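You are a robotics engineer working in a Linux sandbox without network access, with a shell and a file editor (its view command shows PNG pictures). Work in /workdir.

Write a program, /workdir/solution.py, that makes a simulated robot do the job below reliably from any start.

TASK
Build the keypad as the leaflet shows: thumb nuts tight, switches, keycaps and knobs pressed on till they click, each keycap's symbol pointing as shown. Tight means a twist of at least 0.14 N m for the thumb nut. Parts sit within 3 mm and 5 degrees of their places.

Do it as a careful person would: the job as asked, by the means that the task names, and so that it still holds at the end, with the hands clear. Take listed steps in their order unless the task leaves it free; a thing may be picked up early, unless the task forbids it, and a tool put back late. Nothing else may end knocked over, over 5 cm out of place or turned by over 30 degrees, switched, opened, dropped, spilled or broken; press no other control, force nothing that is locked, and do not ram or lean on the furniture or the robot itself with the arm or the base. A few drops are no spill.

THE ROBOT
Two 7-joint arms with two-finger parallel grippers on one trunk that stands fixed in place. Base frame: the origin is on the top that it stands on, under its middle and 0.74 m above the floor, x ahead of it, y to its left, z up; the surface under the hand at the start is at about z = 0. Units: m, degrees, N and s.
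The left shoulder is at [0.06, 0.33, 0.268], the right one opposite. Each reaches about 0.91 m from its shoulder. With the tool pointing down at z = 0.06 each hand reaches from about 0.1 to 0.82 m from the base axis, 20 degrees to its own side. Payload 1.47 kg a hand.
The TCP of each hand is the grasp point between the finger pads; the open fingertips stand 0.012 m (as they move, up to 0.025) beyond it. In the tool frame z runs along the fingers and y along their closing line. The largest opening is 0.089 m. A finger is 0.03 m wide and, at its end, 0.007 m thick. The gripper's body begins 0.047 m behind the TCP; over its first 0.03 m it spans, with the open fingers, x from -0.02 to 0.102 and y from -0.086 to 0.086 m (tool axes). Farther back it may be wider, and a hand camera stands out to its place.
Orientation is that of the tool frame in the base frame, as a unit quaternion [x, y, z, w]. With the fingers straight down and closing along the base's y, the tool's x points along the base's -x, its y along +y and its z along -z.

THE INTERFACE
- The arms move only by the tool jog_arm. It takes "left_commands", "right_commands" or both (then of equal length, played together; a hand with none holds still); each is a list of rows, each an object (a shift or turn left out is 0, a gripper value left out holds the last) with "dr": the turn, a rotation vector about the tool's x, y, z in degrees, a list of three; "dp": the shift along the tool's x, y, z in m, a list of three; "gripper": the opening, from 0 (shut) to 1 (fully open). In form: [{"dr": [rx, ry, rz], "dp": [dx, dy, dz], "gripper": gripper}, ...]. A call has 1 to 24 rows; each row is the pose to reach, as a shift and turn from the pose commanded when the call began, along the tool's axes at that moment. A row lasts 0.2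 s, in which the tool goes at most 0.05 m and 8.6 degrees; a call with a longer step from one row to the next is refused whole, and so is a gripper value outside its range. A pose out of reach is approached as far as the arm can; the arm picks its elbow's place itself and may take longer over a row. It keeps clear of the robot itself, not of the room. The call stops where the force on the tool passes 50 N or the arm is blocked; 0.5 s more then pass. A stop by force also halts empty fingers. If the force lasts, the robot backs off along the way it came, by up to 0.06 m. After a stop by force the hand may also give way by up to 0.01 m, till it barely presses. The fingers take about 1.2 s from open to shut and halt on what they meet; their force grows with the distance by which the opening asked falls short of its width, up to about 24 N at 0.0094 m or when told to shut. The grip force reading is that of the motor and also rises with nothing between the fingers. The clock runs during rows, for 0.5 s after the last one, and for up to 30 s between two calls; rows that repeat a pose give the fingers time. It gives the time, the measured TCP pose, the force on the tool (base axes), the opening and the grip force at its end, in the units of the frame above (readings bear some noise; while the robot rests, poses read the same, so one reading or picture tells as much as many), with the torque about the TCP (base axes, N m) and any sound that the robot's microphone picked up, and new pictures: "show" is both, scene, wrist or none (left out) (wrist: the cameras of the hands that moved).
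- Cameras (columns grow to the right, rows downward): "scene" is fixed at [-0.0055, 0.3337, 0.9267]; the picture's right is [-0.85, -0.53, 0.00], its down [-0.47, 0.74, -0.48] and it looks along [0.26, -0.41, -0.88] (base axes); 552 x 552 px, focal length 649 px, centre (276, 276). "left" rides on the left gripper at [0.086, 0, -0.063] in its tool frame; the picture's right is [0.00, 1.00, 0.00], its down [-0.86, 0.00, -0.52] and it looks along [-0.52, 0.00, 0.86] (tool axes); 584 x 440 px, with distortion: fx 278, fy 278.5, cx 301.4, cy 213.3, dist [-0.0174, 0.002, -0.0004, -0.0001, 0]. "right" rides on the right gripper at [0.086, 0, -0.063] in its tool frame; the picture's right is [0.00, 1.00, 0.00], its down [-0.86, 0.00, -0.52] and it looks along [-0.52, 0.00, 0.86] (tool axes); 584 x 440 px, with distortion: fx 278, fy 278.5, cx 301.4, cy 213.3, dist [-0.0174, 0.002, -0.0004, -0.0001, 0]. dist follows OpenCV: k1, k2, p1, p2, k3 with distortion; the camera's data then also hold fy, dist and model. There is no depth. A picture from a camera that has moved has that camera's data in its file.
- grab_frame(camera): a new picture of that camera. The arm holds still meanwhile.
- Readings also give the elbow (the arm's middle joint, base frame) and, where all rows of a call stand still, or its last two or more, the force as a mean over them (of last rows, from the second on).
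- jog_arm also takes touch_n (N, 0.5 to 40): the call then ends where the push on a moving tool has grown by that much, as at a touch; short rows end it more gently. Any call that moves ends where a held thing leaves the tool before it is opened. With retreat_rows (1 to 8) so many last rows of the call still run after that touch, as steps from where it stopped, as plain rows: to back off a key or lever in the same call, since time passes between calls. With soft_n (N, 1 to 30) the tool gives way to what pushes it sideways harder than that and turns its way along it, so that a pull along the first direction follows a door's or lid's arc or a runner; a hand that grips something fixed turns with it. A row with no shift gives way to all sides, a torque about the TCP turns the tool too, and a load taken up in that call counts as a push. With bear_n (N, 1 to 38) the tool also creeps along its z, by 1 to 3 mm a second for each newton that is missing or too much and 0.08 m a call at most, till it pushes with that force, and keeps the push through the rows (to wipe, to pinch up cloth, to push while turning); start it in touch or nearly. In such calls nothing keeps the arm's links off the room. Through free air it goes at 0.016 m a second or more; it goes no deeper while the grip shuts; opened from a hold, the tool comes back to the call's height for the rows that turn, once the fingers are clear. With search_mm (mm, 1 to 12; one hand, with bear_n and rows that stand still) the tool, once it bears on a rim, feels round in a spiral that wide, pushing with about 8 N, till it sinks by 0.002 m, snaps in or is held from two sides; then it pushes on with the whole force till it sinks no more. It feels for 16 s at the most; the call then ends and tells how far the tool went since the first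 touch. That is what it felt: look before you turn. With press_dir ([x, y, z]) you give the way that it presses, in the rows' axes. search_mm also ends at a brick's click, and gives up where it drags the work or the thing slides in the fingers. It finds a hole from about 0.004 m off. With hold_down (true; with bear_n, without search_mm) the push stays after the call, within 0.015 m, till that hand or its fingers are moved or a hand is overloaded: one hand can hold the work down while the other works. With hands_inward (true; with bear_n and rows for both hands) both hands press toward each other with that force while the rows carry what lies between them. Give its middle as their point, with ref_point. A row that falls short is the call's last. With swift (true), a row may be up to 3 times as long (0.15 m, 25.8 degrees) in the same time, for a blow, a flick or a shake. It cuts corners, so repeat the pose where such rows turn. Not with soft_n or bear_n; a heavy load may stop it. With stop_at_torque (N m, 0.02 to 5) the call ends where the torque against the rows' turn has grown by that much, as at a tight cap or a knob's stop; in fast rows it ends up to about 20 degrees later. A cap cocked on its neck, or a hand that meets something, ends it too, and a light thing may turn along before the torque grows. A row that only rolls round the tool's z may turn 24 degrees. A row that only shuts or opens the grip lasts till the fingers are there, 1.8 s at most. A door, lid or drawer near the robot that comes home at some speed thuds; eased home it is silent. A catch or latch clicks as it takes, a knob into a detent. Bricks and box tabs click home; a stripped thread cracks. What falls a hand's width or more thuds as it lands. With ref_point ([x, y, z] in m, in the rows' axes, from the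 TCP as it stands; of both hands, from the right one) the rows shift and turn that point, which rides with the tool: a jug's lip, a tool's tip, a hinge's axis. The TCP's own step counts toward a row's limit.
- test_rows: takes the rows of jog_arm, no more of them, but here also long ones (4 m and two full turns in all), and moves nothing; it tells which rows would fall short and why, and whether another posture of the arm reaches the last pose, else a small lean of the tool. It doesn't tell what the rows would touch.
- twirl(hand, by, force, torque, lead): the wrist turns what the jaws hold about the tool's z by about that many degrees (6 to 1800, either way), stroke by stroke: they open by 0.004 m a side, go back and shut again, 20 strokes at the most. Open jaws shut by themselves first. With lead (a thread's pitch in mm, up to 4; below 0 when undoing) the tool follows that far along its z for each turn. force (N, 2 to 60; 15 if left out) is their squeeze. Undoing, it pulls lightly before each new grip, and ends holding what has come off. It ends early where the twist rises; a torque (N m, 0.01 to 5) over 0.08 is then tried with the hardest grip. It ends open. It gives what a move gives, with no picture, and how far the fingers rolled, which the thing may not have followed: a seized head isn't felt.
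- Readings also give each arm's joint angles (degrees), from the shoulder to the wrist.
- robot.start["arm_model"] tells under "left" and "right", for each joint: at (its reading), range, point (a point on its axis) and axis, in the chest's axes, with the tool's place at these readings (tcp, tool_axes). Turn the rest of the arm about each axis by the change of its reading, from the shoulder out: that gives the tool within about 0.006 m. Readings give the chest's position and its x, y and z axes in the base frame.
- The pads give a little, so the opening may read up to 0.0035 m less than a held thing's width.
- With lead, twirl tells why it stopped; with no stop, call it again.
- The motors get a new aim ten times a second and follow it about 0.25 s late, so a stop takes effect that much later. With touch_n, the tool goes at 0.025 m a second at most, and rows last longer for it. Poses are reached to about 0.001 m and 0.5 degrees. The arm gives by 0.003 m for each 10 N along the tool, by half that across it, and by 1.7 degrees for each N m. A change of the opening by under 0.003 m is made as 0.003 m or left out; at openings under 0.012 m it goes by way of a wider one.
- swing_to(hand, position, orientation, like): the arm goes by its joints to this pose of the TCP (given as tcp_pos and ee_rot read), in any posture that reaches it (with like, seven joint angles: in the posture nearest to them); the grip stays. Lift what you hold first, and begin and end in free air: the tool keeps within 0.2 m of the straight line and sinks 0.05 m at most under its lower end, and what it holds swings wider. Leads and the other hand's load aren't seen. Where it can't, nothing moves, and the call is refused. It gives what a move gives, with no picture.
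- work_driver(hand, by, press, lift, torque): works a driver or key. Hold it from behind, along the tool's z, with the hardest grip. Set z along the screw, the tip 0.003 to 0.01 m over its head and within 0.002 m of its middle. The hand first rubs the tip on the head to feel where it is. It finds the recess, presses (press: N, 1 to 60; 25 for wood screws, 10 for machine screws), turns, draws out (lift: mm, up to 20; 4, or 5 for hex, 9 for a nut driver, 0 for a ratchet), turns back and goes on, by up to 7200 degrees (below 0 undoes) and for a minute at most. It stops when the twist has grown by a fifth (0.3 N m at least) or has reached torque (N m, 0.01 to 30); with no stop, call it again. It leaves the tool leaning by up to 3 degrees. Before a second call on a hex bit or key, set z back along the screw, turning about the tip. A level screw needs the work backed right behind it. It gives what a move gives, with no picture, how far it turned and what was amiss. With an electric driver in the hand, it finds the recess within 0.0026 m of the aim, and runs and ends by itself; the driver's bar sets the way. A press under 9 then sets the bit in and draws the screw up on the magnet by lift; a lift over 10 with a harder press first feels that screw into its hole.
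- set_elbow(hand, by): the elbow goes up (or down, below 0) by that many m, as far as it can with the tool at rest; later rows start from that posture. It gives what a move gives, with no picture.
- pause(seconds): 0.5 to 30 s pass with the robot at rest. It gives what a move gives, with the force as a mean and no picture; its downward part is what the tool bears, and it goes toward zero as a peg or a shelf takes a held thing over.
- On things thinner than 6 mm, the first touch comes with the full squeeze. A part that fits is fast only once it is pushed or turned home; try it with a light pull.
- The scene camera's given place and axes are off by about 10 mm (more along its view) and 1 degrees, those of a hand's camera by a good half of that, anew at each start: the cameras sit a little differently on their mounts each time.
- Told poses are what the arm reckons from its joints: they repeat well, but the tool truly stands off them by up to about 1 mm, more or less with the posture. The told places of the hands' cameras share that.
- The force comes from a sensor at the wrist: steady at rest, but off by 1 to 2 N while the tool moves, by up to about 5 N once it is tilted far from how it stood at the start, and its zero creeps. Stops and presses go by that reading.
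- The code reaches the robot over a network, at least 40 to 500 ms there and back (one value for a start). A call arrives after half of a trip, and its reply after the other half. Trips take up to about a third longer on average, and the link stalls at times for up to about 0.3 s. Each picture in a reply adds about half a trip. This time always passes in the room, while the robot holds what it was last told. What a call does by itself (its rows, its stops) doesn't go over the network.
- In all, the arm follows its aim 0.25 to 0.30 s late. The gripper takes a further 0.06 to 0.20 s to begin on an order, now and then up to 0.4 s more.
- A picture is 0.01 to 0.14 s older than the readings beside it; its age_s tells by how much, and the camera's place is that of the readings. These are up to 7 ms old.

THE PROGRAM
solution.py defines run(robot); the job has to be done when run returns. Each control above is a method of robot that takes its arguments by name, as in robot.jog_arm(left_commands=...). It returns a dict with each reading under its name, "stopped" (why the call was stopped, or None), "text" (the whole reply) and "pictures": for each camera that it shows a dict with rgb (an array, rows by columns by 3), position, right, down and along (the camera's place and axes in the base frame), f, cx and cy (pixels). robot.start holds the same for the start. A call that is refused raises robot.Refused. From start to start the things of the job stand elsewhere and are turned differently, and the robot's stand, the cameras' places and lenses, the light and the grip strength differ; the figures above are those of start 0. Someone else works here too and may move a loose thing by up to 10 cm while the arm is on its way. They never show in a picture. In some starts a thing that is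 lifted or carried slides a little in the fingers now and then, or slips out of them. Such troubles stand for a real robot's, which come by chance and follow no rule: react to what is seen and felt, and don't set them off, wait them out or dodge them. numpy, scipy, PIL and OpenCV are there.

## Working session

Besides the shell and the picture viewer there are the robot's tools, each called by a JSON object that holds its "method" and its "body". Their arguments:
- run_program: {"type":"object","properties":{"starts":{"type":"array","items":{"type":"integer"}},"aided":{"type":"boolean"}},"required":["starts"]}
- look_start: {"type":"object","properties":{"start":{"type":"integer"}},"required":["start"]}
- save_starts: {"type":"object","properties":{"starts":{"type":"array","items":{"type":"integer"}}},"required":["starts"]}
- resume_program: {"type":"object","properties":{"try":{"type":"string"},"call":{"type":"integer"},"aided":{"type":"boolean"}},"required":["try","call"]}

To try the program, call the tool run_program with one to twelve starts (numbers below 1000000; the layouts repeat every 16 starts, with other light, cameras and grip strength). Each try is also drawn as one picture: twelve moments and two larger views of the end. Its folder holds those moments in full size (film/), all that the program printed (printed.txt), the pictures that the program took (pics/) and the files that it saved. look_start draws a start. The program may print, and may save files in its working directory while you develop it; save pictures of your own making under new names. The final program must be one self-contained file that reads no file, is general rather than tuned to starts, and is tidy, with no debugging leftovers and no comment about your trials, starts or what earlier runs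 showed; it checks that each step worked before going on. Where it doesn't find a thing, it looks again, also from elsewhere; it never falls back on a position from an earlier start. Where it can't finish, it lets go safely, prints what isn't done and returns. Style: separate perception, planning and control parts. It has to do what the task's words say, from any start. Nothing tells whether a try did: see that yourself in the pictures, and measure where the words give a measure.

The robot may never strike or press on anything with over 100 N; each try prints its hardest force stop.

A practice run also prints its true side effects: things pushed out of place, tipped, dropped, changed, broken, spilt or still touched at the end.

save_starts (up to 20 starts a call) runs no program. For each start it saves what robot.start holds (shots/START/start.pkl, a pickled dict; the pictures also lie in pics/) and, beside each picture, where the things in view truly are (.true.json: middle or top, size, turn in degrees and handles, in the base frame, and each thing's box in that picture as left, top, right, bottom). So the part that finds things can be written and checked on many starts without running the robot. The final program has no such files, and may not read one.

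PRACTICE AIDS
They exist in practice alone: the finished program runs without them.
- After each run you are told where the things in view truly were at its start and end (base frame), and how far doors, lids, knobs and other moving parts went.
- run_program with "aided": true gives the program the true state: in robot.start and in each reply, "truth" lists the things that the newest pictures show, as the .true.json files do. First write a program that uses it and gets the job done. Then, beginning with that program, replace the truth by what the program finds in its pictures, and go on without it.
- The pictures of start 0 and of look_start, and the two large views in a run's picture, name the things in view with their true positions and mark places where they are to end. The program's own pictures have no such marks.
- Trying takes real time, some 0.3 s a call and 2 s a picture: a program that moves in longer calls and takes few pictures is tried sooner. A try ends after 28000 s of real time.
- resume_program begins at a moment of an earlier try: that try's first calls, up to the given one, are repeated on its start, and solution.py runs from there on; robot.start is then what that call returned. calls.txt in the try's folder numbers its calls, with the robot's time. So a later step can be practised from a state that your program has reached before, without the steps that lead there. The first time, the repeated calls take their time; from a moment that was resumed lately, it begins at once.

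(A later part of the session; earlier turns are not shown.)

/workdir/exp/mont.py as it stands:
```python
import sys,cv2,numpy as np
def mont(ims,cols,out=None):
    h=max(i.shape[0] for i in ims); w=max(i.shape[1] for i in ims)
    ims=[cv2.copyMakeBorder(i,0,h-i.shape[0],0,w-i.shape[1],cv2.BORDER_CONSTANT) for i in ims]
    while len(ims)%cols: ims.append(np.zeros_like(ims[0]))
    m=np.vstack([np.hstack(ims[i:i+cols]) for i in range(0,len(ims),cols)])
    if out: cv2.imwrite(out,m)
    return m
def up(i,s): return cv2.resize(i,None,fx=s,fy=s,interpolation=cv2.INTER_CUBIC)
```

```bash
cd /workdir; wc -l src/*.py; cat src/e_planning.py
```

```text
   199 src/a_geometry.py
   239 src/b_models.py
   262 src/c_views.py
   332 src/d_detection.py
   269 src/d_room.py
   411 src/e_planning.py
   213 src/f_control.py
   537 src/g_job.py
  2462 total


# ==========================================================================
# Planning: what lies where, and how a hand can get at it
# ==========================================================================

LEAST_STRETCH = 0.13  # Folded tighter than this, an arm swings its elbow down to the table.
FINGERS_DOWN = make_pose(np.diag([-1.0, 1.0, -1.0]))
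ROW_SHIFT, ROW_TURN = 0.045, 7.8
HALF_FINGER = 0.015
HOVER = 0.055
LEANS = (12, -12, 24, -24, 34, -36, -48, -58)
FLIP_PITCHES = range(-64, 0, 8)
SWEEP_PITCH, SWEEP_GAP, SWEEP_LENGTH = -56, 0.004, 0.1


@dataclass(eq=False)
class Grasp:
    """A way to get at a part; purpose is "fit", "move", "flip" or "sweep"."""
    hand: str
    tool: np.ndarray
    width: float
    opening: float
    purpose: str
    cost: float
    spin: float = 0.0


class Obstacles:
    """Height maps of all that a hand has to keep clear of."""

    def __init__(self, room, but=None):
        known = np.zeros(MAP_SIZE, np.float32)
        for solid, pose in room.blockers(but):
            inside, top = covered_cells(solid, pose), transform(pose, solid.high)
            normal = pose[:3, 2]
            if normal[2] > 0.8:
                heights = top[0, 2] - (MAP_POINTS[inside] - top[0, :2]) @ normal[:2] / normal[2]
            else:
                heights = transform(pose, solid.corners)[:, 2].max()
            known[inside] = np.maximum(known[inside], heights)
        for middle, radius in ROBOT_FEET:
            distance = np.linalg.norm(MAP_POINTS - middle, axis=-1)
            known[distance < radius] = 0.012
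            known[distance < radius - 0.018] = 0.4
        widened = [cv2.dilate(known, disc(width)) for width in (0.003, 0.009)]
        self.maps = np.dstack([known, *widened, room.clutter])
        self.clearance = CELL * cv2.distanceTransform(
            np.uint8((known == 0) & (room.clutter == 0)), cv2.DIST_L2, 5)

    def risk(self, points):
        """0 where the points are clear of everything, 10 and more where they hit a known thing."""
        cells = np.clip(to_cells(points), 0, np.array(MAP_SIZE[::-1]) - 1)
        heights = sample(self.maps, cells, cv2.INTER_NEAREST)
        depths = np.where(heights > 0, heights - points[..., 2:], 0).reshape(-1, 4)
        hit, graze, close, unsure = np.clip(depths.max(0), 0, None)
        return (10 * (hit > 0) + 6 * (graze > 0) + 1.2 * (close > 0) + 4 * np.tanh(unsure / 0.012)
                + unsure / 0.012 + 26 * np.mean(depths[:, [1, 3]] > 0, axis=0).sum())

    def hand_risk(self, tool, opening):
        return self.risk(transform(tool, hand_points(round(opening, 3))))


def tool_pose(position, yaw, pitch=0.0):
    """The tool with its fingers down. At yaw 0 they close along y and the camera is at -x;
    a pitch above 0 lowers the camera's side."""
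    return flat_pose(*position, yaw) @ turn("y", -pitch) @ FINGERS_DOWN


def backed_off(tool, distance=HOVER):
    """A tool drawn back; one that leans first slides out a little, from under what it leans off."""
    return shift(*-0.008 * tool[:2, 2]) @ tool @ shift(z=-distance)


def heading(tool):
    return np.degrees(np.arctan2(-tool[0, 1], tool[1, 1]))


def bearing(hand, pose):
    """The direction and distance of a pose from a hand's shoulder."""
    x, y = pose[:2, 3] - SHOULDERS[hand]
    return np.degrees(np.arctan2(y, x)), np.hypot(x, y)


def wrist_angle(hand, tool):
    return (heading(tool) - bearing(hand, tool)[0]) % 360


def stretch(hand, tool):
    """How far the wrist joint is from the shoulder, with the elbow straight up."""
    flange = (tool @ shift(z=-0.247))[:3, 3] - (*SHOULDERS[hand], SHOULDER_HEIGHT)
    outward = unit(flange * (1, 1, 0))
    return np.linalg.norm(flange - 0.076 * unit(outward - outward @ tool[:3, 2] * tool[:3, 2]))


def strain(hand, tool):
    """0 for a pose in the middle of an arm's range, growing toward its limits."""
    distance, span = bearing(hand, tool)[1], stretch(hand, tool)
    forearm = bearing(hand, tool @ shift(z=-0.27))[1]
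    outward = np.degrees(np.arcsin(np.clip((distance - forearm) / 0.27, -1, 1)))
    own_foot = min(bearing(hand, tool @ shift(y=side))[1] for side in (0.02, -0.02))
    other_foot = bearing(HANDS[hand == "left"], tool)[1]
    return (20 * (span < LEAST_STRETCH + 0.004) + max(0.16 - span, 0) * 50
            + max(span - 0.38, 0) * 5 + max(span - 0.59, 0) * 150
            + max(0.118 - own_foot, 0) * 250 + max(0.25 - other_foot, 0) * 60
            + max(0.16 - other_foot, 0) * 250
            + max(outward - 10 - 90 * max(distance - 0.3, 0), 0) * 0.3
            + max(abs(wrist_angle(hand, tool) - 175) - 150, 0) * 0.12)


def straight_path(start, end, pace=1.0):
    motion = invert(start) @ end
    vector = np.r_[motion[:3, 3], np.radians(rotation_vector(motion))]
    count = int(np.ceil(max(np.linalg.norm(vector[:3]) / ROW_SHIFT,
                            np.degrees(np.linalg.norm(vector[3:])) / ROW_TURN, 1e-6) / pace))
    return [start @ small_pose(vector * i / count) for i in range(1, count + 1)]


def arc_path(hand, start, end):
    """A way round the shoulder on which the wrist stays within its range."""
    def coordinates(pose):
        lean = rotation_vector(turn("z", -heading(pose)) @ pose @ FINGERS_DOWN)
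        return np.r_[bearing(hand, pose), pose[2, 3], wrist_angle(hand, pose), lean]

    def pose_at(direction, distance, z, wrist, *lean):
        angle = np.radians(direction)
        x, y = SHOULDERS[hand] + distance * np.array([np.cos(angle), np.sin(angle)])
        return (flat_pose(x, y, z, direction + wrist)
                @ small_pose(np.r_[0, 0, 0, np.radians(lean)]) @ FINGERS_DOWN)

    first, last = coordinates(start), coordinates(end)
    change = last - first
    length = np.linalg.norm([np.radians(change[0]) * max(first[1], last[1]), *change[1:3]])
    angle = np.linalg.norm([change[0] + change[3], *change[4:]])
    count = int(np.ceil(max(length / ROW_SHIFT, angle / ROW_TURN, abs(change[3]) / 12, 1e-6)))
    return [pose_at(*(first + change * i / count)) for i in range(1, count + 1)]


def open_air(hand, tool, z):
    """An upright pose with about the same wrist angle, away from the robot and the far side."""
    side = 1 if hand == "right" else -1
    direction = side * np.clip(side * bearing(hand, tool)[0], 30, 60)
    x, y = SHOULDERS[hand] + 0.33 * turn("z", direction)[:2, 0]
    return tool_pose((x, y, z), direction + np.clip(wrist_angle(hand, tool), 30, 330))


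def routes(hand, start, end, points, obstacles):
    """Ways through free air for a hand whose outline is the points, the safest first."""
    def raised(pose, floor):
        return shift(z=max(floor - transform(pose, points)[:, 2].min(), 0)) @ pose

    if gap(start, end) < 3 * MM and np.linalg.norm(rotation_vector(invert(start) @ end)) < 3:
        return [straight_path(start, end)]
    ways = []
    for floor, detour in itertools.product((0.05, 0.09, 0.15), (False, True)):
        stops = [start, raised(start, floor), raised(end, floor), end]
        if detour:
            stops[2:2] = [open_air(hand, stop, stop[2, 3]) for stop in stops[1:3]]
        path = [pose for a, b in zip(stops, stops[1:]) if not np.allclose(a, b, atol=1e-4)
                for pose in arc_path(hand, a, b)] or [end]
        flight = [pose for pose in path if min(gap(pose, start), gap(pose, end)) > 0.004] or [end]
        cost = max(obstacles.risk(transform(pose, points[::2]) - (0, 0, 0.008))
                   + max(strain(hand, pose) - 3, 0) for pose in flight)
        ways.append((cost + 8 * floor + 0.7 * detour, path))
    return [path for _, path in sorted(ways, key=by_score)]


def level_frame(part):
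    """A level frame under a small part's middle; if it lies on its side, its top faces -x."""
    up = part.pose[:3, 2]
    on_side = abs(up[2]) < np.cos(np.radians(20))
    yaw = np.degrees(np.arctan2(-up[1], -up[0])) if on_side else yaw_of(part.pose)
    return flat_pose(*part.middle[:2, 3], part.corners[:, 2].min(), yaw), on_side


def pinch(frame, x, y, tip, yaw, pitch, width, middle=0.0, aside=0.0):
    """The tool round the point (x, y, middle) of a frame, its lowest corner at the height tip."""
    sine, cosine = np.sin(np.radians(pitch)), np.cos(np.radians(pitch))
    depth = (middle - tip - HALF_FINGER * abs(sine) + aside * sine) / cosine
    tool = frame @ tool_pose((x, y, middle), yaw, pitch)
    return tool @ shift(-aside, 0, depth - tip_reach(width))


def loose_pinches(square):
    """Ways to pinch a small part that lies in a tight place, as (pitch, side, short, cost).

    The fingers' lowest corner, on that side, stays so many millimetres short of the part's middle.
    """
    yield 0, 1, 15, 8 * (not square)
    for side, short in itertools.product((1, -1), (7, 3.5) if square else ()):
        yield 0, side, short, (10 - short) / 3
    for pitch, bare in itertools.product(LEANS, (1.5, 4, 6) if square else (1.5,)):
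        short = bare / np.tan(np.radians(abs(pitch)))
        if short < 10:
            yield pitch, np.sign(pitch), short, abs(pitch) / 30 + bare ** 2 / 10 + 8 * (not square)


def sweeps(part):
    """Ways to set the shut fingers beside a small part that is too near the robot to be pinched.

    They lean away from the robot, with their edge and the camera toward the part: (tool, cost).
    """
    foot, radius = min(ROBOT_FEET, key=lambda foot: math.dist(foot[0], part.middle[:2, 3]))
    x, y = part.middle[:2, 3] - foot
    if np.hypot(x, y) > radius + 0.045:
        return
    for side, outward, short in itertools.product((1, -1), (20, 0), (-3, 0, 3)):
        frame = flat_pose(*part.middle[:2, 3], 0, np.degrees(np.arctan2(y, x)) - side * outward)
        rear = (side * transform(invert(frame), part.corners)[:, 1]).min()
        edge = tool_pose((short * MM, side * (rear - SWEEP_GAP - HALF_FINGER), 2.5 * MM), 0,
                         SWEEP_PITCH)
        tool = frame @ edge @ shift(7 * MM, 0, -tip_reach(0)) @ turn("z", 90 * side)
        yield tool, (short + 3) / 3 + (outward == 0)


def sweep_path(tool):
    return [tool @ shift(x) for x in np.linspace(0, SWEEP_LENGTH, 8)]


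def holds(part):
    """The ways to set the fingers on a part, as (tool, width, purpose, cost)."""
    if part.kind in LARGE:
        for x, y, tip, yaw, width, cost, fits in LARGE_HOLDS[part.kind]:
            for pitch in (0,) + LEANS:
                low = tip if pitch == 0 or part.kind != "weight" else 1.5
                tool = pinch(part.pose, x * MM, y * MM, low * MM, yaw, pitch, width * MM,
                             (low + 5) * MM)
                purpose = "fit" if fits and pitch == 0 and tilt_of(part.pose) < 25 else "move"
                yield tool, width * MM, purpose, cost + abs(pitch) / 30
        return
    frame, on_side = level_frame(part)
    middle = part.middle[2, 3] - frame[2, 3]
    level = tilt_of(part.pose) < 3
    for yaw in range(0, 360, 30):
        square = yaw % 90 == 0 or (part.kind in ROUND and not on_side)
        width = np.ptp(transform(invert(frame @ turn("z", yaw)), part.corners)[:, 1])
        if square and part.toppled and (yaw == 0 or not on_side):
            for pitch in (10, 0):
                tool = pinch(frame, 0, 0, 1.2 * MM, yaw, pitch, width, middle, -8 * MM)
                yield tool, width, "flip", 1 - pitch / 10
        if square and level and not part.toppled:
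            tip, neck = SMALL_HOLDS.get(part.kind, SMALL_HOLDS["cap"])
            for aside in (0, 5, -5):
                tool = pinch(frame, 0, 0, tip * MM, yaw, 0, neck * MM, middle, aside * MM)
                yield tool, neck * MM, "fit", abs(aside) * 0.3
        for pitch, side, short, cost in loose_pinches(square):
            x, y = -side * short * MM * turn("z", yaw)[:2, 0]
            tool = pinch(frame, x, y, MM, yaw, pitch, width, MM, side * HALF_FINGER)
            yield tool, width, "move", cost
    for tool, cost in sweeps(part):
        yield tool, 0.0, "sweep", 8 + cost


def fitting_cost(hand, tool, width, room, obstacles):
    """How awkward a tool pose at the keypad is; the camera should look along the keypad."""
    local = invert(room.case.pose) @ tool
    camera = transform(local, CAMERA_MOUNT[:3, 3])
    return (strain(hand, tool) + obstacles.hand_risk(tool, width + 0.007)
            + 2.5 * abs(np.sin(np.radians(heading(local)))) + 4 * max(abs(camera[0]) - 0.08, 0))


def spins(part, tool):
    """The turns about its own axis with which a part is right at its site."""
    if part.kind in ROUND:
        return [yaw - heading(invert(part.pose) @ tool) for yaw in range(0, 360, 90)]
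    return {"weight": (0, 180), "switch": (0, 90, 180, 270)}.get(part.kind, (0,))


def grasps(part, site, room, obstacles, busy_hand=None):
    """The grasps for a part, the best first; without a site, only those that move it aside."""
    found = []
    for tool, width, purpose, cost in holds(part):
        if purpose == "sweep":
            poses = sweep_path(tool) + sweep_path(tool @ shift(0.025))
            risk, opening = max(obstacles.hand_risk(pose, 0) for pose in poses), 0.0
        else:
            risk, opening = min((obstacles.hand_risk(tool, width + slack) + extra, width + slack)
                                for slack, extra in ((0.014, 0), (0.008, 0.5)))
        cost += risk + sum(3 for failed in room.failed_grasps if gap(failed, tool) < 0.012
                           and np.linalg.norm(rotation_vector(invert(failed) @ tool)) < 8)
        for hand in HANDS:
            grasp = Grasp(hand, tool, width, opening, purpose,
                          cost + strain(hand, tool) + 0.4 * (hand != busy_hand))
            if purpose == "fit" and site is not None:
                for spin in spins(part, tool):
                    goal = room.case.pose @ site.entry @ turn("z", spin) @ invert(part.pose) @ tool
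                    extra = (fitting_cost(hand, goal, width, room, obstacles)
                             + abs(wrist_angle(hand, goal) - wrist_angle(hand, tool)) / 600)
                    found.append(replace(grasp, cost=grasp.cost + extra, spin=spin))
            found.append(grasp if purpose in ("flip", "sweep") else
                         replace(grasp, purpose="move", cost=grasp.cost + 4.5))
    return sorted(found, key=lambda grasp: grasp.cost)


def carried_along(tool, old, new):
    """A tool pose that follows a part's middle from an old pose to a new one, at the same lean."""
    return shift(*new[:3, 3]) @ turn("z", yaw_of(new @ invert(old))) @ shift(*-old[:3, 3]) @ tool


def lookouts(grasp, part, obstacles):
    """Poses over a grasp from which the camera sees the part as steeply as it can."""
    above = backed_off(grasp.tool)
    for ahead in (0.07, 0.045, 0.02) if part.kind in SMALL else ():
        pose = shift(*ahead * turn("z", heading(above))[:3, 0]) @ above
        _, down, along = transform(invert(pose @ CAMERA_MOUNT), part.middle[:3, 3])
        if (abs(down) < 0.55 * along and strain(grasp.hand, pose) < strain(grasp.hand, above) + 1.5
                and obstacles.hand_risk(shift(z=-0.01) @ pose, grasp.opening) < 0.5):
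            yield pose
    yield above


def tucked_in(size):
    """Poses of a flat block, from its place on a pocket's rim, that bring one end of it in.

    A corner dips in well inside the walls and is run against them; then the block levels out.
    """
    corner = shift(*size[:2] / 2)
    for outward, z, roll, pitch in ((-2, 2, 7, 5), (-2, -1.8, 7, 5), (1.3, -1.8, 7, 5),
                                    (1, -2, 0, 5), (0.7, -2.5, 0, 2)):
        yield (corner @ shift(outward * MM, outward * MM, z * MM) @ turn("y", pitch)
               @ turn("x", -roll) @ invert(corner))


def feeling(kind, heights):
    """Offsets at which to try a part in its site: mm along the tool's x and y, degrees about z.

    Each lies next to the one at which the part has sunk most, by the heights noted so far.
    """
    if kind in WIDE:
        spots = [(x, y, yaw) for x in (0, -1, 1) for y in (0, 0.6, -0.6, 1.2, -1.2)
                 for yaw in (0, 0.4, -0.4) if y or not yaw]
    else:
        spots = [(0.6 * i + 0.3 * j, 0.52 * j, 0) for i in range(-3, 4) for j in range(-3, 4)]
    best = (0, 0, 0)
    for _ in range(19):
        spot = min(spots, key=lambda spot: math.dist(spot, best) + 0.4 * math.hypot(*spot))
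        spots.remove(spot)
        yield spot
        best = min(heights, key=lambda spot: heights[spot] + 0.4 * math.hypot(*spot))


def viewpoints(hand, middle, obstacles):
    """Tool poses from which a hand's camera sees a small part from three sides: (cost, poses)."""
    def options(direction):
        for aside, height in itertools.product((0, 30, -30, 60, -60), (0.06, 0.1, 0.15)):
            eye = flat_pose(*middle[:3, 3], direction) @ shift(-0.03 - height / 2, 0, height)
            tool = eye @ turn("z", aside) @ tool_pose((CAMERA_MOUNT[0, 3], 0, 0), 0)
            yield (strain(hand, tool) + obstacles.hand_risk(shift(z=-0.01) @ tool, FULL_OPENING)
                   + 15 * height + abs(wrist_angle(hand, tool) - 180) / 200), tool

    stops = [min(options(bearing(hand, middle)[0] + side), key=by_score)
             for side in (60, 180, 300)]
    return sum(cost for cost, _ in stops), [tool for _, tool in stops]


def workable(case, room):
    """Whether a hand can work, and turn right round, at both ends of a case that stands there."""
    ends = [case @ shift(x * MM, y * MM) for x, y in STUDS]
    for end in ends:
        ring = transform(end, lift_ring(circle(110), 0))
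        if sample(room.clutter, to_cells(ring)).max() > 0.09 or any(
                np.linalg.norm(end[:2, 3] - foot) < 0.12 + radius for foot, radius in ROBOT_FEET):
            return False
    return any(all(0.21 < bearing(hand, end)[1] < 0.66 for end in ends) for hand in HANDS)


def resting_pose(load, yaw, flip):
    """How a held part stands when it first meets the table, with its middle over the origin."""
    part = load.part
    if flip:
        pose = max((tool_pose((0, 0, 0), yaw, pitch) @ load.held for pitch in FLIP_PITCHES),
                   key=lambda pose: pose[2, 2])
    elif part.kind in LARGE:
        pose = turn("z", yaw)
    else:
        pose = turn("z", yaw) @ invert(level_frame(part)[0]) @ part.pose
    hand = transform(invert(load.held), hand_points(round(load.width, 3)))
    body = np.vstack([part.shape.corners, hand])
    return shift(*-(pose @ part.shape.middle)[:2, 3], -transform(pose, body)[:, 2].min()) @ pose


def resting_places(load, hand, tool, room, flip=False):
    """Tool poses that set a held part down on free table, the best first."""
    part, obstacles, places = load.part, Obstacles(room, load.part), []
    spots = MAP_POINTS[::8, ::8].reshape(-1, 2)
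    distances = np.linalg.norm(spots - SHOULDERS[hand], axis=1)
    spots = spots[(distances > 0.24) & (distances < 0.58) & (spots[:, 0] > 0.17)
                  & (np.abs(spots[:, 1]) < 0.3)]
    patch = np.array(list(itertools.product(*(
        np.linspace(-side / 2, side / 2, int(side / 0.008) + 2) for side in part.shape.size[:2]))))
    for yaw in range(0, 360, 15):
        pose, options = resting_pose(load, yaw, flip), []
        covered = spots[:, None] + patch @ turn("z", -yaw_of(pose))[:2, :2]
        free = sample(obstacles.clearance, to_cells(covered)).min(1)
        costs = (10 * (free < 0.004) - 3 * np.minimum(free / 0.035, 1)
                 + 2 * np.linalg.norm(spots - tool[:2, 3], axis=1))
        for i in np.argsort(costs)[:150 if part.kind == "case" or flip else 12]:
            goal = shift(*spots[i]) @ pose @ invert(load.held)
            wrist = wrist_angle(hand, goal)
            if not (flip and abs(wrist % 180 - 90) > 20
                    or part.kind == "case" and not workable(goal @ load.held, room)):
                risk = obstacles.hand_risk(shift(z=-0.02) @ goal, load.width + 0.012)
                roll = abs(wrist - wrist_angle(hand, tool))
                options.append((costs[i] + strain(hand, goal) + risk + roll / 300, goal))
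        if options:
            cost, goal = min(options, key=by_score)
            site = room.next_site(part.kind)
            if site is not None and not flip and not part.toppled:
                cost += grasps(Part(part.kind, goal @ load.held), site, room, obstacles)[0].cost
            places.append((cost, goal))
    return [goal for _, goal in sorted(places, key=by_score)]
```

```bash
cd /workdir; cat exp/t48.py; echo ------; cat exp/x_rake.py; echo -----; cat exp/x_near.py; echo ----; cat exp/mk.sh; cat exp/lib.py
```

```text
from lib import *
d=pickle.load(open('/workdir/runs/044_start48/survey1.pkl','rb')); room=get_room(d['room']); room.clutter=d['clutter']
p=[p for p in room.loose if p.kind=='green'][0]
for g in grasps(p,None,room,Obstacles(room,p))[:22]:
    e=sweep_path(g.tool)[-1]
    print(g.hand,g.purpose,'%.1f'%g.cost,'wrist %.0f'%wrist_angle(g.hand,g.tool),'part in tool',transform(invert(g.tool),p.middle[:3,3])*1e3,'low %.1f'%(1e3*transform(g.tool,hand_points(0))[:,2].min()),'end',e[:3,3]*1e3)
------
def _rake(job):
    room=job.room
    g=globals(); H=holds; FEET=ROBOT_FEET
    def only(part):
        g['ROBOT_FEET']=[(f,r+0.03) for f,r in FEET]
        out=[(t,0.0,'sweep',c+8) for t,c in sweeps(part)]; g['ROBOT_FEET']=FEET
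        return out
    def near(_):
        while True:
            P=[p for p in room.loose if p.kind in SMALL and min(bearing(h,p.pose)[1] for h in HANDS)<0.12]
            if not P: return
            log('NEAR',P[0].kind,[np.array(bearing(h,P[0].pose))*(1,1e3) for h in HANDS],'natural',[(x.purpose,round(x.cost,1)) for x in grasps(P[0],None,room,Obstacles(room,P[0]))[:40:6]])
            g['holds']=only
            try: job.move_aside(P[0])
            finally: g['holds']=H
    job.steps=lambda:[('near',near,None)]
EXPERIMENT=_rake
-----
def _near(job):
    room=job.room; rng=np.random.default_rng(int(abs(SPY.start['left_tcp_pos'][0])*1e4)+int(time.time())%1000)
    def near(_):
        while True:
            P=[p for p in room.loose if p.kind in SMALL and min(bearing(h,p.pose)[1] for h in HANDS)<0.16]
            if not P: return
            log('NEAR',P[0].kind,[np.array(bearing(h,P[0].pose))*(1,1e3) for h in HANDS])
            job.move_aside(P[0])
    tuck=job.tuck_in; n=[0]
    def wrong(arm,site,spin):
        e=rng.uniform(-1,1,3)*(1.2,1.2,1.3)*(n[0]==0); n[0]+=1; log('TUCK',e)
        arm.load.held=arm.load.held@invert(flat_pose(e[0]*MM,e[1]*MM,0,e[2])); tuck(arm,site,spin)
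    job.tuck_in=wrong
    job.steps=lambda:[('case',job.place_case,None),('near',near,None),('w',job.lay_in,WEIGHT_SITE)]
EXPERIMENT=_near
----
#!/bin/bash
# mk.sh ["python lines"]: development build; mk.sh final: the plain program
cd /workdir
if [ "$1" = final ]; then cat src/[a-g]_*.py > solution.py; else cat src/[a-g]_*.py exp/dev.py > solution.py; for l in "$@"; do if [ -f "$l" ]; then cat "$l"; else echo "$l"; fi >> solution.py; done; fi
python3 -m py_compile solution.py && python3 -m pyflakes solution.py 2>/dev/null | head
import sys,pickle,glob,time; sys.path.insert(0,'/workdir/exp')
for f in sorted(glob.glob('/workdir/src/[a-z]_*.py')): exec(compile(open(f).read(),f,'exec'))
from mont import *
np.set_printoptions(suppress=True,linewidth=200,precision=2)
def draw(v,items,scale=3,box=None,col=None):
    im=cv2.resize((255*(v.rgb[:,:,::-1]/255.)**0.7).astype(np.uint8),None,fx=scale,fy=scale,interpolation=cv2.INTER_CUBIC); U=[]
    for shape,pose in items:
        o=Outline(v,shape,pose); off,cl=o.measure(1.5)
        if len(off): U.append(o.pixels)
        for u,a,c in zip(o.pixels,off,cl): cv2.circle(im,tuple(np.round((u+0.5)*scale-0.5).astype(int)),1 if scale>2 else 0,(0,255,0) if abs(a)<0.9 and c>0.4 else (0,0,255),-1)
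    if box:
        c=((U[0].min(0)+U[0].max(0))/2*scale) if U else np.array(im.shape[1::-1])/2; im=cv2.getRectSubPix(im,box,tuple(map(float,c)))
    return im
def load_views(run):
    L=pickle.load(open(f'/workdir/runs/{run}/log.pkl','rb')); lens={h:Lens() for h in HANDS}; V=[]
    for d in L:
        if d['hand'] in HANDS:
            v=View(d['pic'],lens[d['hand']],make_pose(d['R'],d['p']),d['w']); v.hand=d['hand']; v.name=d['name']; V.append(v)
    return L,V,lens
KIND={'keypad case':'case','switch plate':'plate','circuit board':'board','brass weight':'weight','key switch':'switch','thumb nut':'nut','dial knob':'knob'}
def truths(L):
    T={}
    for d in L:
        for t in d['truth'] or []:
            k=KIND.get(t['name'],t['name'].split()[0] if 'keycap' in t['name'] else None)
            if k: T[k,tuple(t['centre'])]=dict(t,kind=k)
    return list(T.values())
SURVEYS=['004_start0']+['006_start%d'%s for s in (1,2,3,5,6,9,11,13,14,15)]
def survey(run):
    P=pickle.load(open('/workdir/exp/prep.pkl','rb'))[run]; L,V,lens=load_views(run)
    for h in HANDS: lens[h].mount=P['mount'][h]; lens[h].grey=P['grey'][h]
    return V,P['T'],P['large']
def rundir(run):
    import os
    return f'/workdir/runs/{run}' if os.path.isdir(f'/workdir/runs/{run}') else sorted(glob.glob(f'/workdir/runs/{run}*'))[-1]
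def get_room(d):
    room=Room(); P=lambda p: None if p is None else Part(*p)
    room.case,room.loose=P(d['case']),[P(p) for p in d['loose']]; room.failed_grasps,room.mirages=d['failed'],d['mirages']
    for i in d['fitted']: room.take_in(SITES[i])
    room.on_site=P(d['on_site']); return room
def get_view(run,i,lens=None):
    d=pickle.load(open(f'{rundir(run)}/view{i:03d}.pkl','rb'))
    if lens is None: lens=Lens(); lens.mount,lens.grey=d['mount'],d['grey']
    elif isinstance(lens,dict): lens=lens[d['hand']]
    v=View(d['pic'],lens,d['tool'],d['opening']); v.d=d; v.hand=d['hand']; v.room=get_room(d['room']); v.index=i; return v
def get_survey(run,k):
    d=pickle.load(open(f'{rundir(run)}/survey{k}.pkl','rb')); lens={}
    for h in HANDS: lens[h]=Lens(); lens[h].mount,lens[h].grey=d['lens'][h]
    room=get_room(d['room']); room.clutter=d['clutter']
    return room,[get_view(run,i,lens) for i in d['views']],lens
def pp(p): return np.r_[p[:3,3]*1e3,rotation_vector(p@turn('z',-yaw_of(p)))[:2],yaw_of(p)]
```

```bash
cd /workdir; cat src/g_job.py
```

```text
# ==========================================================================
# The job
# ==========================================================================

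# Poses of the left hand as x, y, z and heading; those of the right hand mirror them.
SURVEY = ((0.30, 0.33, 0.22, 100), (0.36, 0.25, 0.22, 30), (0.36, 0.03, 0.22, 0),
          (0.24, 0.14, 0.22, 100), (0.22, 0.22, 0.24, 180), (0.13, 0.11, 0.24, 190),
          (0.33, 0.06, 0.22, 200), (0.33, 0.08, 0.22, 265))
PARKING = (0.3, 0.5, 0.3, 120)
ATTEMPTS = 10
GRIP_PUSH, TIP_PUSH = 22, 34
NUT_TORQUE = 0.2


def mirrored(hand, x, y, z, yaw):
    side = 1 if hand == "left" else -1
    return tool_pose((x, side * y, z), side * yaw)


class Job:
    def __init__(self, robot):
        self.arms = {hand: Arm(robot, hand) for hand in HANDS}
        self.room, self.troubles = Room(), (Setback, robot.Refused)
        self.surveys, self.stale = 0, True
        self.busy_hand = None

    # ---- Getting about and taking stock

    def straighten(self, arm):
        """Takes a hand high into the open air, and sets its arm's posture right."""
        place = open_air(arm.hand, arm.aim, 0.22)
        if arm.fly([place], Obstacles(self.room)) is None:
            arm.rise(max(0.22 - arm.aim[2, 3], 0))
        arm.swing(place)

    def fly(self, arm, ends, obstacles):
        """Takes a hand to the first of the poses that is in reach, if need be in a new posture."""
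        end = arm.fly(ends, obstacles)
        if end is None:
            self.straighten(arm)
            end = arm.fly(ends, obstacles)
        if end is None:
            raise Setback("a place is out of the arm's reach")
        return end

    def park(self, arm):
        place = mirrored(arm.hand, *PARKING)
        if gap(arm.aim, place) > 0.01:
            self.fly(arm, [place], Obstacles(self.room))

    def use(self, hand):
        """The arm of that hand, in a good posture and with the other one out of its way."""
        arm, self.busy_hand = self.arms[hand], hand
        self.park(self.arms[HANDS[hand == "left"]])
        if arm.twisted:
            self.straighten(arm)
        return arm

    def survey(self, site=None):
        """Looks the table over with both hands, each time from slightly other places."""
        turns, rise = (0, 12, -12)[self.surveys % 3], (0, 0.02)[self.surveys // 3 % 2]
        obstacles, views = Obstacles(self.room), {hand: [] for hand in HANDS}
        for hand in sorted(HANDS, key=lambda hand: hand != self.busy_hand):
            arm = self.use(hand)
            for x, y, z, yaw in SURVEY:
                if arm.fly([mirrored(hand, x, y, z + rise, yaw + turns)], obstacles) is not None:
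                    if arm.opening < FULL_OPENING - 0.002:
                        arm.grip(FULL_OPENING)
                    views[hand].append(arm.look())
        if not self.surveys:
            calibrate(views)
        self.surveys += 1
        self.room.read(views["left"] + views["right"], site)
        self.find_strays(views["left"] + views["right"])
        self.stale = False

    def find_strays(self, views):
        """Has a closer look at the small parts that may have fallen, and for those missing."""
        room = self.room
        for part in [part for part in room.loose if part.doubtful]:
            room.loose.remove(part)
            self.examine(part)
        if PLATE_SITE in room.fitted:
            for kind in filter(room.missing, SMALL):
                for part in room.suspects(kind, views):
                    if room.has_room_for(part):
                        self.examine(part)
        room.map_clutter(views)

    def examine(self, part):
        """Looks at a small part from three sides; if it is there, it joins the loose ones."""
        room, views, place = self.room, [], part.middle
        obstacles = Obstacles(room)
        plans = {hand: viewpoints(hand, place, obstacles) for hand in HANDS}
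        hand = min(HANDS, key=lambda hand: plans[hand][0] + (hand != self.busy_hand))
        arm, stops = self.use(hand), plans[hand][1]
        for stop in stops[::1 if wrist_angle(hand, arm.aim) < 180 else -1]:
            if arm.fly([stop], obstacles) is not None:
                views.append(arm.look())
        if views and part.look_round(views, room.blockers_near(part)) and room.has_room_for(part):
            room.loose.append(part)
        else:
            room.mirages.append((part.kind, place))

    def persist(self, step, site=None):
        """Runs a step till it works; after each setback, frees the hands and takes stock."""
        for _ in range(ATTEMPTS):
            try:
                if self.stale:
                    self.free_hands()
                    self.survey(site)
                step(site)
                return True
            except self.troubles as trouble:
                print(f"Trying again, as {trouble}.")
                self.stale = True
        return False

    def free_hands(self):
        for arm in self.arms.values():
            if arm.aim[2, 3] < 0.09:
                arm.back_off(0.04)
            if arm.load:
                self.set_down(self.use(arm.hand))

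    # ---- Taking parts and setting them down

    def choose(self, parts, site):
        """The best of the parts and the best grasp for it that an arm can really reach."""
        options = [(grasp, part) for part in parts for grasp in grasps(
            part, site, self.room, Obstacles(self.room, part), self.busy_hand)[:60]]
        obstacles = Obstacles(self.room)
        for grasp, part in sorted(options, key=lambda option: option[0].cost)[:60]:
            arm, above = self.use(grasp.hand), backed_off(grasp.tool)
            if abs(arm.opening - grasp.opening) > 2 * MM:
                arm.grip(grasp.opening)
            margin = shift(*2 * MM * unit(SHOULDERS[arm.hand] - above[:2, 3])) @ grasp.tool
            there, onward = routes(arm.hand, arm.aim, above, arm.outline, obstacles)[0], [above]
            if grasp.purpose == "fit":
                goal = self.goal(site, grasp.spin, invert(grasp.tool) @ part.pose, site.z)
                onward += routes(arm.hand, above, backed_off(goal), arm.outline, obstacles)[0]
                onward.append(goal)
            elif grasp.purpose == "sweep":
                onward = sweep_path(margin)
            if arm.reaches(there, [margin], onward):
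                return part, grasp
        raise Setback(f"no grasp for the {parts[0].name} is in reach")

    def approach(self, arm, part, grasp):
        """Takes the hand close to a part, with two looks at it on the way.

        Gives the grasp's tool pose for the part as it is seen; None if it lies another way round.
        """
        room, views, tool = self.room, [], grasp.tool
        obstacles, blockers = Obstacles(room), room.blockers_near(part)
        self.fly(arm, list(lookouts(grasp, part, obstacles)), obstacles)
        for last_look in (False, True):
            before = part.middle
            views.append(arm.look())
            if not part.look_closer(views, blockers):
                room.mirages.append((part.kind, before))
                raise Setback(f"the {part.name} isn't where it was")
            if np.linalg.norm(rotation_vector(invert(before) @ part.middle)) > 25:
                return None
            tool = carried_along(tool, before, part.middle)
            if not last_look:
                arm.move(backed_off(tool))
                if arm.creep([backed_off(tool, 0.02)], 5):
                    raise Setback(f"something is in the way of the hand at the {part.name}")
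        return tool

    def close_in(self, arm, part, tool):
        if arm.creep([backed_off(tool, 0.017), backed_off(tool, 0), tool], 4):
            if separation(arm.pose, tool) > 3 * MM:
                raise Setback(f"something is in the way of the fingers at the {part.name}")
            arm.rise(0.7 * MM)

    def pick_up(self, arm, part, grasp):
        arm.grip(0)
        if not 0.6 * grasp.width < arm.opening < grasp.width + 3 * MM:
            arm.release(0.012)
            raise Setback(f"the fingers didn't close on the {part.name}")
        held = invert(grasp.tool) @ part.pose
        held[:3, 3] += (invert(arm.pose) @ grasp.tool)[:3, 3] * (1, 0, 1)
        quality, seen = see_in_hand(part, held, arm.look(), resting=True)
        if quality < 0.3 and grasp.purpose == "fit":
            arm.release(0.012)
            raise Setback(f"the {part.name} doesn't sit right in the fingers")
        arm.load = Load(part, arm.opening, seen if part.kind in WIDE else held, seen)
        self.room.take_away(part)

    def sweep(self, arm, part):
        """Pushes a part along the table with the edge of the fingers, and finds it again."""
        start = arm.pose @ shift(SWEEP_GAP)
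        arm.creep(sweep_path(arm.aim)[-1:], 8)
        part.pose = shift(*(arm.pose - start)[:2, 3]) @ part.pose
        self.room.take_away(part)
        arm.rise()
        self.examine(part)

    def take(self, part, grasp):
        """Goes for a part; tells False if the hand is still empty and the part lies otherwise."""
        arm, part.doubtful = self.arms[grasp.hand], True
        self.room.failed_grasps.append(grasp.tool)
        tool = self.approach(arm, part, grasp)
        if tool is not None:
            self.close_in(arm, part, tool)
            if grasp.purpose == "sweep":
                self.sweep(arm, part)
            else:
                self.pick_up(arm, part, replace(grasp, tool=tool))
                arm.back_off()
        self.room.failed_grasps.pop()
        return arm.load is not None

    def set_down(self, arm, flip=False):
        load, room = arm.load, self.room
        for _ in range(4):
            places = resting_places(load, arm.hand, arm.aim, room, flip)[:8]
            above = self.fly(arm, [shift(z=0.03) @ place for place in places],
                             Obstacles(room, load.part))
            arm.creep([shift(z=-0.034) @ above], 2)
            short = arm.pose[2, 3] - above[2, 3] + 0.03
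            if short < 6 * MM:
                break
            room.add_clutter(load.part.shape, arm.pose @ load.held, short)
            arm.rise(0.03)
        else:
            raise Setback(f"there is no room to set the {load.part.name} down")
        pose = arm.pose @ load.held
        if flip or not load.part.toppled:
            middle = pose @ load.part.shape.middle
            pose = flat_pose(*middle[:2, 3], 0, heading(arm.pose) if flip else yaw_of(pose))
        load.part.pose = pose
        arm.release(0.012)
        arm.rise()
        if flip:
            self.examine(load.part)
        elif load.part is not room.case:
            room.loose.append(load.part)

    def move_aside(self, part):
        for cover in self.room.lying_on(part):
            self.move_aside(cover)
        part, grasp = self.choose([part], None)
        if self.take(part, grasp):
            self.set_down(self.arms[grasp.hand], grasp.purpose == "flip")

    def fetch(self, site):
        """Gets a part for a site into a hand, in a grip that can fit it: (arm, spin)."""
        room = self.room
        for _ in range(6):
            self.clear_keypad()
            parts = [part for part in room.loose if part.kind == site.kind]
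            if not parts:
                raised = [part for part in room.loose if part.kind in ("board", "plate")
                          and part.corners[:, 2].max() > part.shape.size[2] + 4 * MM]
                if raised and (self.surveys > 1 or site.kind in LARGE):
                    self.move_aside(min(raised, key=lambda part: part.kind == "plate"))
                room.mirages = [mirage for mirage in room.mirages if mirage[0] != site.kind]
                raise Setback(f"no {site.name} is in sight")
            free = [part for part in parts if not room.lying_on(part)]
            if not free:
                self.move_aside(room.lying_on(parts[0])[0])
                self.survey(site)
                continue
            part, grasp = self.choose(free, site)
            if self.take(part, grasp):
                if grasp.purpose == "fit":
                    return self.arms[grasp.hand], grasp.spin
                self.set_down(self.arms[grasp.hand], grasp.purpose == "flip")
        raise Setback(f"the {site.name} can't be held in a way to fit it")

    # ---- Working at the keypad

    def goal(self, site, spin, held, z):
        """The tool pose that holds a part over its site, with its foot at a height in mm."""
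        return (self.room.case.pose @ shift(site.x * MM, site.y * MM, z * MM) @ turn("z", spin)
                @ invert(held))

    def height(self, arm):
        """How many millimetres the foot of an arm's load is above that of the case."""
        return ((arm.pose @ arm.load.held)[2, 3] - self.room.case.pose[2, 3]) / MM

    def sight(self, arm):
        """Checks how the load sits in the fingers; gives the view, for what lies behind it."""
        load, view = arm.load, arm.look()
        quality, seen = see_in_hand(load.part, load.seen, view, resting=False)
        slide = invert(load.seen) @ seen
        length, angle = np.linalg.norm(slide[:3, 3]), np.linalg.norm(rotation_vector(slide))
        if quality < 0.3 or abs(arm.opening - load.width) > 1.2 * MM:
            raise Setback(f"the {load.part.name} has shifted in the fingers")
        if load.part.kind in WIDE or length > 0.7 * MM or angle > 2.5:
            load.held, load.seen = load.held @ slide, seen
        view.hide_behind(load.part.shape, arm.pose @ load.held)
        return view

    def hover(self, arm, site, spin):
        """Brings the load over its site, with a fresh look at both on the way.

        A wide load hides the keypad, so the camera looks past it from either side.
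        """
        def goal(z, aside=0.0):
            sideways = shift(*aside * self.room.case.pose[:3, 1])
            return sideways @ self.goal(site, spin, arm.load.held, z)

        obstacles = Obstacles(self.room)
        if site.kind in WIDE:
            sides = sorted((goal(site.rim + 15, aside) for aside in (0.045, -0.045)),
                           key=lambda side: gap(side, arm.aim))
            safe = [side for side in sides if obstacles.risk(transform(side, arm.outline)) < 3]
            first = self.fly(arm, safe + [goal(site.rim + 15)], obstacles)
            views = [self.sight(arm)]
            if len(safe) == 2 and first is safe[0] and arm.reaches(straight_path(first, safe[1])):
                arm.move(safe[1])
                views.append(self.sight(arm))
            arm.move(goal(site.rim + 15))
        else:
            self.fly(arm, [goal(52)], obstacles)
            arm.move(goal(site.rim + 8))
            views = [self.sight(arm)]
        if not self.room.track_keypad(views):
            raise Setback("the keypad isn't where it was")

    def lower(self, arm, site, spin):
        """Lets the load down till it bears in its site; on a rim, it feels round for the way in."""
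        heights = {}
        for spot in feeling(site.kind, heights):
            x, y, yaw = arm.trim + spot
            offset = flat_pose(x * MM, y * MM, 0, yaw)
            above, below = (self.goal(site, spin, arm.load.held, z) @ offset
                            for z in (site.rim + 2.5, site.z - 2))
            arm.creep([above, below], 3)
            if self.height(arm) > site.rim + 2.5:
                raise Setback(f"something lies in the way of the {site.name}")
            may_slide = site.kind in WIDE + ("nut",) or self.height(arm) < site.rim - 1
            if may_slide and self.height(arm) > site.entered:
                arm.creep([below], 9 if site in CLICK_SITES else 7)
            heights[spot] = self.height(arm)
            if heights[spot] <= site.entered:
                arm.trim += 0.7 * np.array(spot) * (site.kind in SMALL)
                return
            arm.rise((site.rim + 3 - heights[spot]) * MM)
        arm.trim[:] = 0
        raise Setback(f"the {site.name} doesn't find its way in")

    def tuck_in(self, arm, site, spin):
        """Sets one end of the load into a pocket that has no bevel to guide it, lets go, and
        nudges it from either side so that the other end drops in too."""
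        load = arm.load
        arm.creep([self.goal(site, spin, load.held @ invert(pose), site.rim)
                   for pose in tucked_in(load.part.shape.size)], 7)
        if self.height(arm) > site.rim + 3:
            raise Setback(f"something lies in the way of the {site.name}")
        arm.release(0.007)
        tips = (invert(load.held) @ shift(z=tip_reach(arm.opening)))[2, 3] / MM
        skimming = self.goal(site, spin, load.held, site.rim + 1.5 - tips)
        arm.creep([skimming @ shift(y=side * MM) for side in (0, 5.5, -5.5, 0)], 4)

    def bring(self, site):
        """Fetches a part and lets it down into its site; gives the arm."""
        arm, spin = self.fetch(site)
        self.hover(arm, site, spin)
        (self.tuck_in if site is WEIGHT_SITE else self.lower)(arm, site, spin)
        return arm

    def over(self, site, z):
        """Takes an empty hand over a site, with its fingertips at z (mm); gives its arm."""
        def cost(option):
            hand, tool = option
            return (fitting_cost(hand, tool, 0.022, self.room, obstacles)
                    + (hand != self.busy_hand)
                    + abs(wrist_angle(hand, tool) - wrist_angle(hand, self.arms[hand].aim)) / 300)

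        obstacles = Obstacles(self.room)
        options = [(hand, self.room.case.pose @ tool_pose(
            (site.x * MM, site.y * MM, z * MM + tip_reach(0.02)), yaw))
            for hand in HANDS for yaw in range(0, 360, 90)]
        for hand, tool in sorted(options, key=cost):
            arm = self.use(hand)
            if arm.fly([tool], obstacles) is not None:
                return arm
        raise Setback(f"the place of the {site.name} is out of reach")

    def check(self, arm, site):
        """Looks at a site from where the hand is: the part there, with its offset from the seat."""
        view, room = arm.look(), self.room
        cover = [] if site in room.fitted else Part(site.kind, room.case.pose @ site.seat).blockers
        if site.kind in SMALL and not room.track_keypad([view], blockers=cover):
            raise Setback("the keypad isn't where it was")
        part = room.inspect(site, [view])
        if part is None:
            raise Setback(f"the {site.name} isn't in its place")
        if site not in room.fitted:
            room.on_site = part
        return invert(room.case.pose @ site.seat) @ part.pose

    def feel_top(self, arm, lowest):
        """Shuts the empty fingers and lets them down; gives the height (mm) at which they touch."""
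        def tips():
            return (arm.pose[2, 3] - tip_reach(0) - self.room.case.pose[2, 3]) / MM

        arm.grip(0)
        arm.creep([shift(z=(lowest - tips()) * MM) @ arm.aim], 3)
        return tips()

    def lies_flat(self, arm, site):
        """Whether a large part is home; the weight looks too much like its pocket, and is felt."""
        if site is not WEIGHT_SITE:
            offset = self.check(arm, site)
            return np.linalg.norm(offset[:3, 3]) < 2.5 * MM and tilt_of(offset) < 2
        arm = self.over(site, 38)
        top = self.feel_top(arm, CASE_TOP - 5)
        arm.rise()
        return abs(top - CASE_TOP) < 2.4

    def clear_keypad(self):
        if self.room.case is None:
            raise Setback("the case isn't in sight")
        for part in self.room.lying_on(self.room.case):
            self.move_aside(part)

    # ---- The steps of the leaflet

    def place_case(self, _):
        self.clear_keypad()
        if not workable(self.room.case.pose, self.room):
            self.move_aside(self.room.case)
            self.survey()

    def lay_in(self, site):
        room = self.room
        if room.on_site is None:
            arm = self.bring(site)
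            arm.release(0.012)
            arm.rise()
        else:
            arm = self.over(site, 80)
        if not self.lies_flat(arm, site):
            self.survey(site)
            if room.on_site:
                part, room.on_site = room.on_site, None
                room.loose.append(part)
                self.move_aside(part)
            raise Setback(f"the {site.name} didn't lie flat in its place")
        room.take_in(site)

    def screw(self, site, leave=0.0):
        """Turns a nut down till so many millimetres are left; with none, till it is tight."""
        tight = False
        for _ in range(8):
            arm = self.over(site, 55)
            arm.grip(0.032)
            rest = self.check(arm, site)[2, 3] / MM
            if rest < leave + 0.6 if leave else tight and rest < 1.5:
                return
            tips = (site.z + rest + SMALL_HOLDS["nut"][0]) * MM + tip_reach(0.022)
            tool = self.room.case.pose @ tool_pose(
                (site.x * MM, site.y * MM, tips), heading(invert(self.room.case.pose) @ arm.pose))
            arm.move(shift(z=0.016) @ tool)
            if arm.creep([shift(z=0.013) @ tool, tool], 4):
                raise Setback("something is in the way of the fingers at the thumb nut")
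            turns = (rest - leave if leave else rest + 1.5) / NUT_PITCH
            tight = arm.twirl(np.clip(360 * turns, 180, 1000), NUT_TORQUE)
            arm.rise(0.025)
        raise Setback("a thumb nut doesn't run down")

    def start_nut(self, site):
        """The first nut stays well short of the plate, which it would lever off the other stud."""
        if self.room.on_site is None:
            arm = self.bring(site)
            arm.twirl(1000, NUT_TORQUE)
            arm.rise(0.025)
        self.screw(site, 2.0 if site == NUT_SITES[0] else 1.0)
        self.room.take_in(site)

    def tighten_nuts(self, _):
        for site in NUT_SITES + NUT_SITES[:1]:
            self.screw(site)

    def click_on(self, site):
        """Presses a part home in the grip; if it doesn't click, then with the fingertips."""
        clicked = False
        if self.room.on_site is None:
            arm = self.bring(site)
            clicked = arm.reports("snap") or arm.press(GRIP_PUSH)
            arm.release(0.007)
            arm.rise(0.03)
            self.check(arm, site)
        if not clicked:
            arm = self.over(site, 60)
            self.feel_top(arm, site.z)
            clicked = arm.reports("snap") or arm.press(TIP_PUSH)
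            arm.rise(0.02)
            arm.grip(0.03)
            if self.check(arm, site)[2, 3] > 0.6 * MM and not clicked:
                raise Setback(f"the {site.name} didn't click")
        self.room.take_in(site)

    def steps(self):
        yield "the case", self.place_case, None
        for site in (WEIGHT_SITE, BOARD_SITE, PLATE_SITE):
            yield f"the {site.name}", self.lay_in, site
        yield "a look at what the large parts hid", self.survey, None
        for site in NUT_SITES:
            yield "a thumb nut", self.start_nut, site
        yield "tightening the thumb nuts", self.tighten_nuts, None
        for site in CLICK_SITES:
            yield f"a {site.name}", self.click_on, site

    def build(self):
        """Goes through the steps; gives the names of those that aren't done."""
        steps = list(self.steps())
        while steps and self.persist(*steps[0][1:]):
            steps.pop(0)
        return [name for name, _, _ in steps]

    def withdraw(self):
        """Lets go of all, if need be right where the hand is, and takes the hands away."""
        with contextlib.suppress(*self.troubles):
            self.free_hands()
        for arm in self.arms.values():
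            with contextlib.suppress(*self.troubles):
                if arm.load:
                    arm.creep([shift(z=-arm.aim[2, 3]) @ arm.aim], 2)
                    arm.release(0.012)
                    arm.rise()
                self.park(arm)


def run(robot):
    job = Job(robot)
    undone = job.build()
    job.withdraw()
    print("Not done: " + ", ".join(undone) if undone else "The keypad is built.")
```

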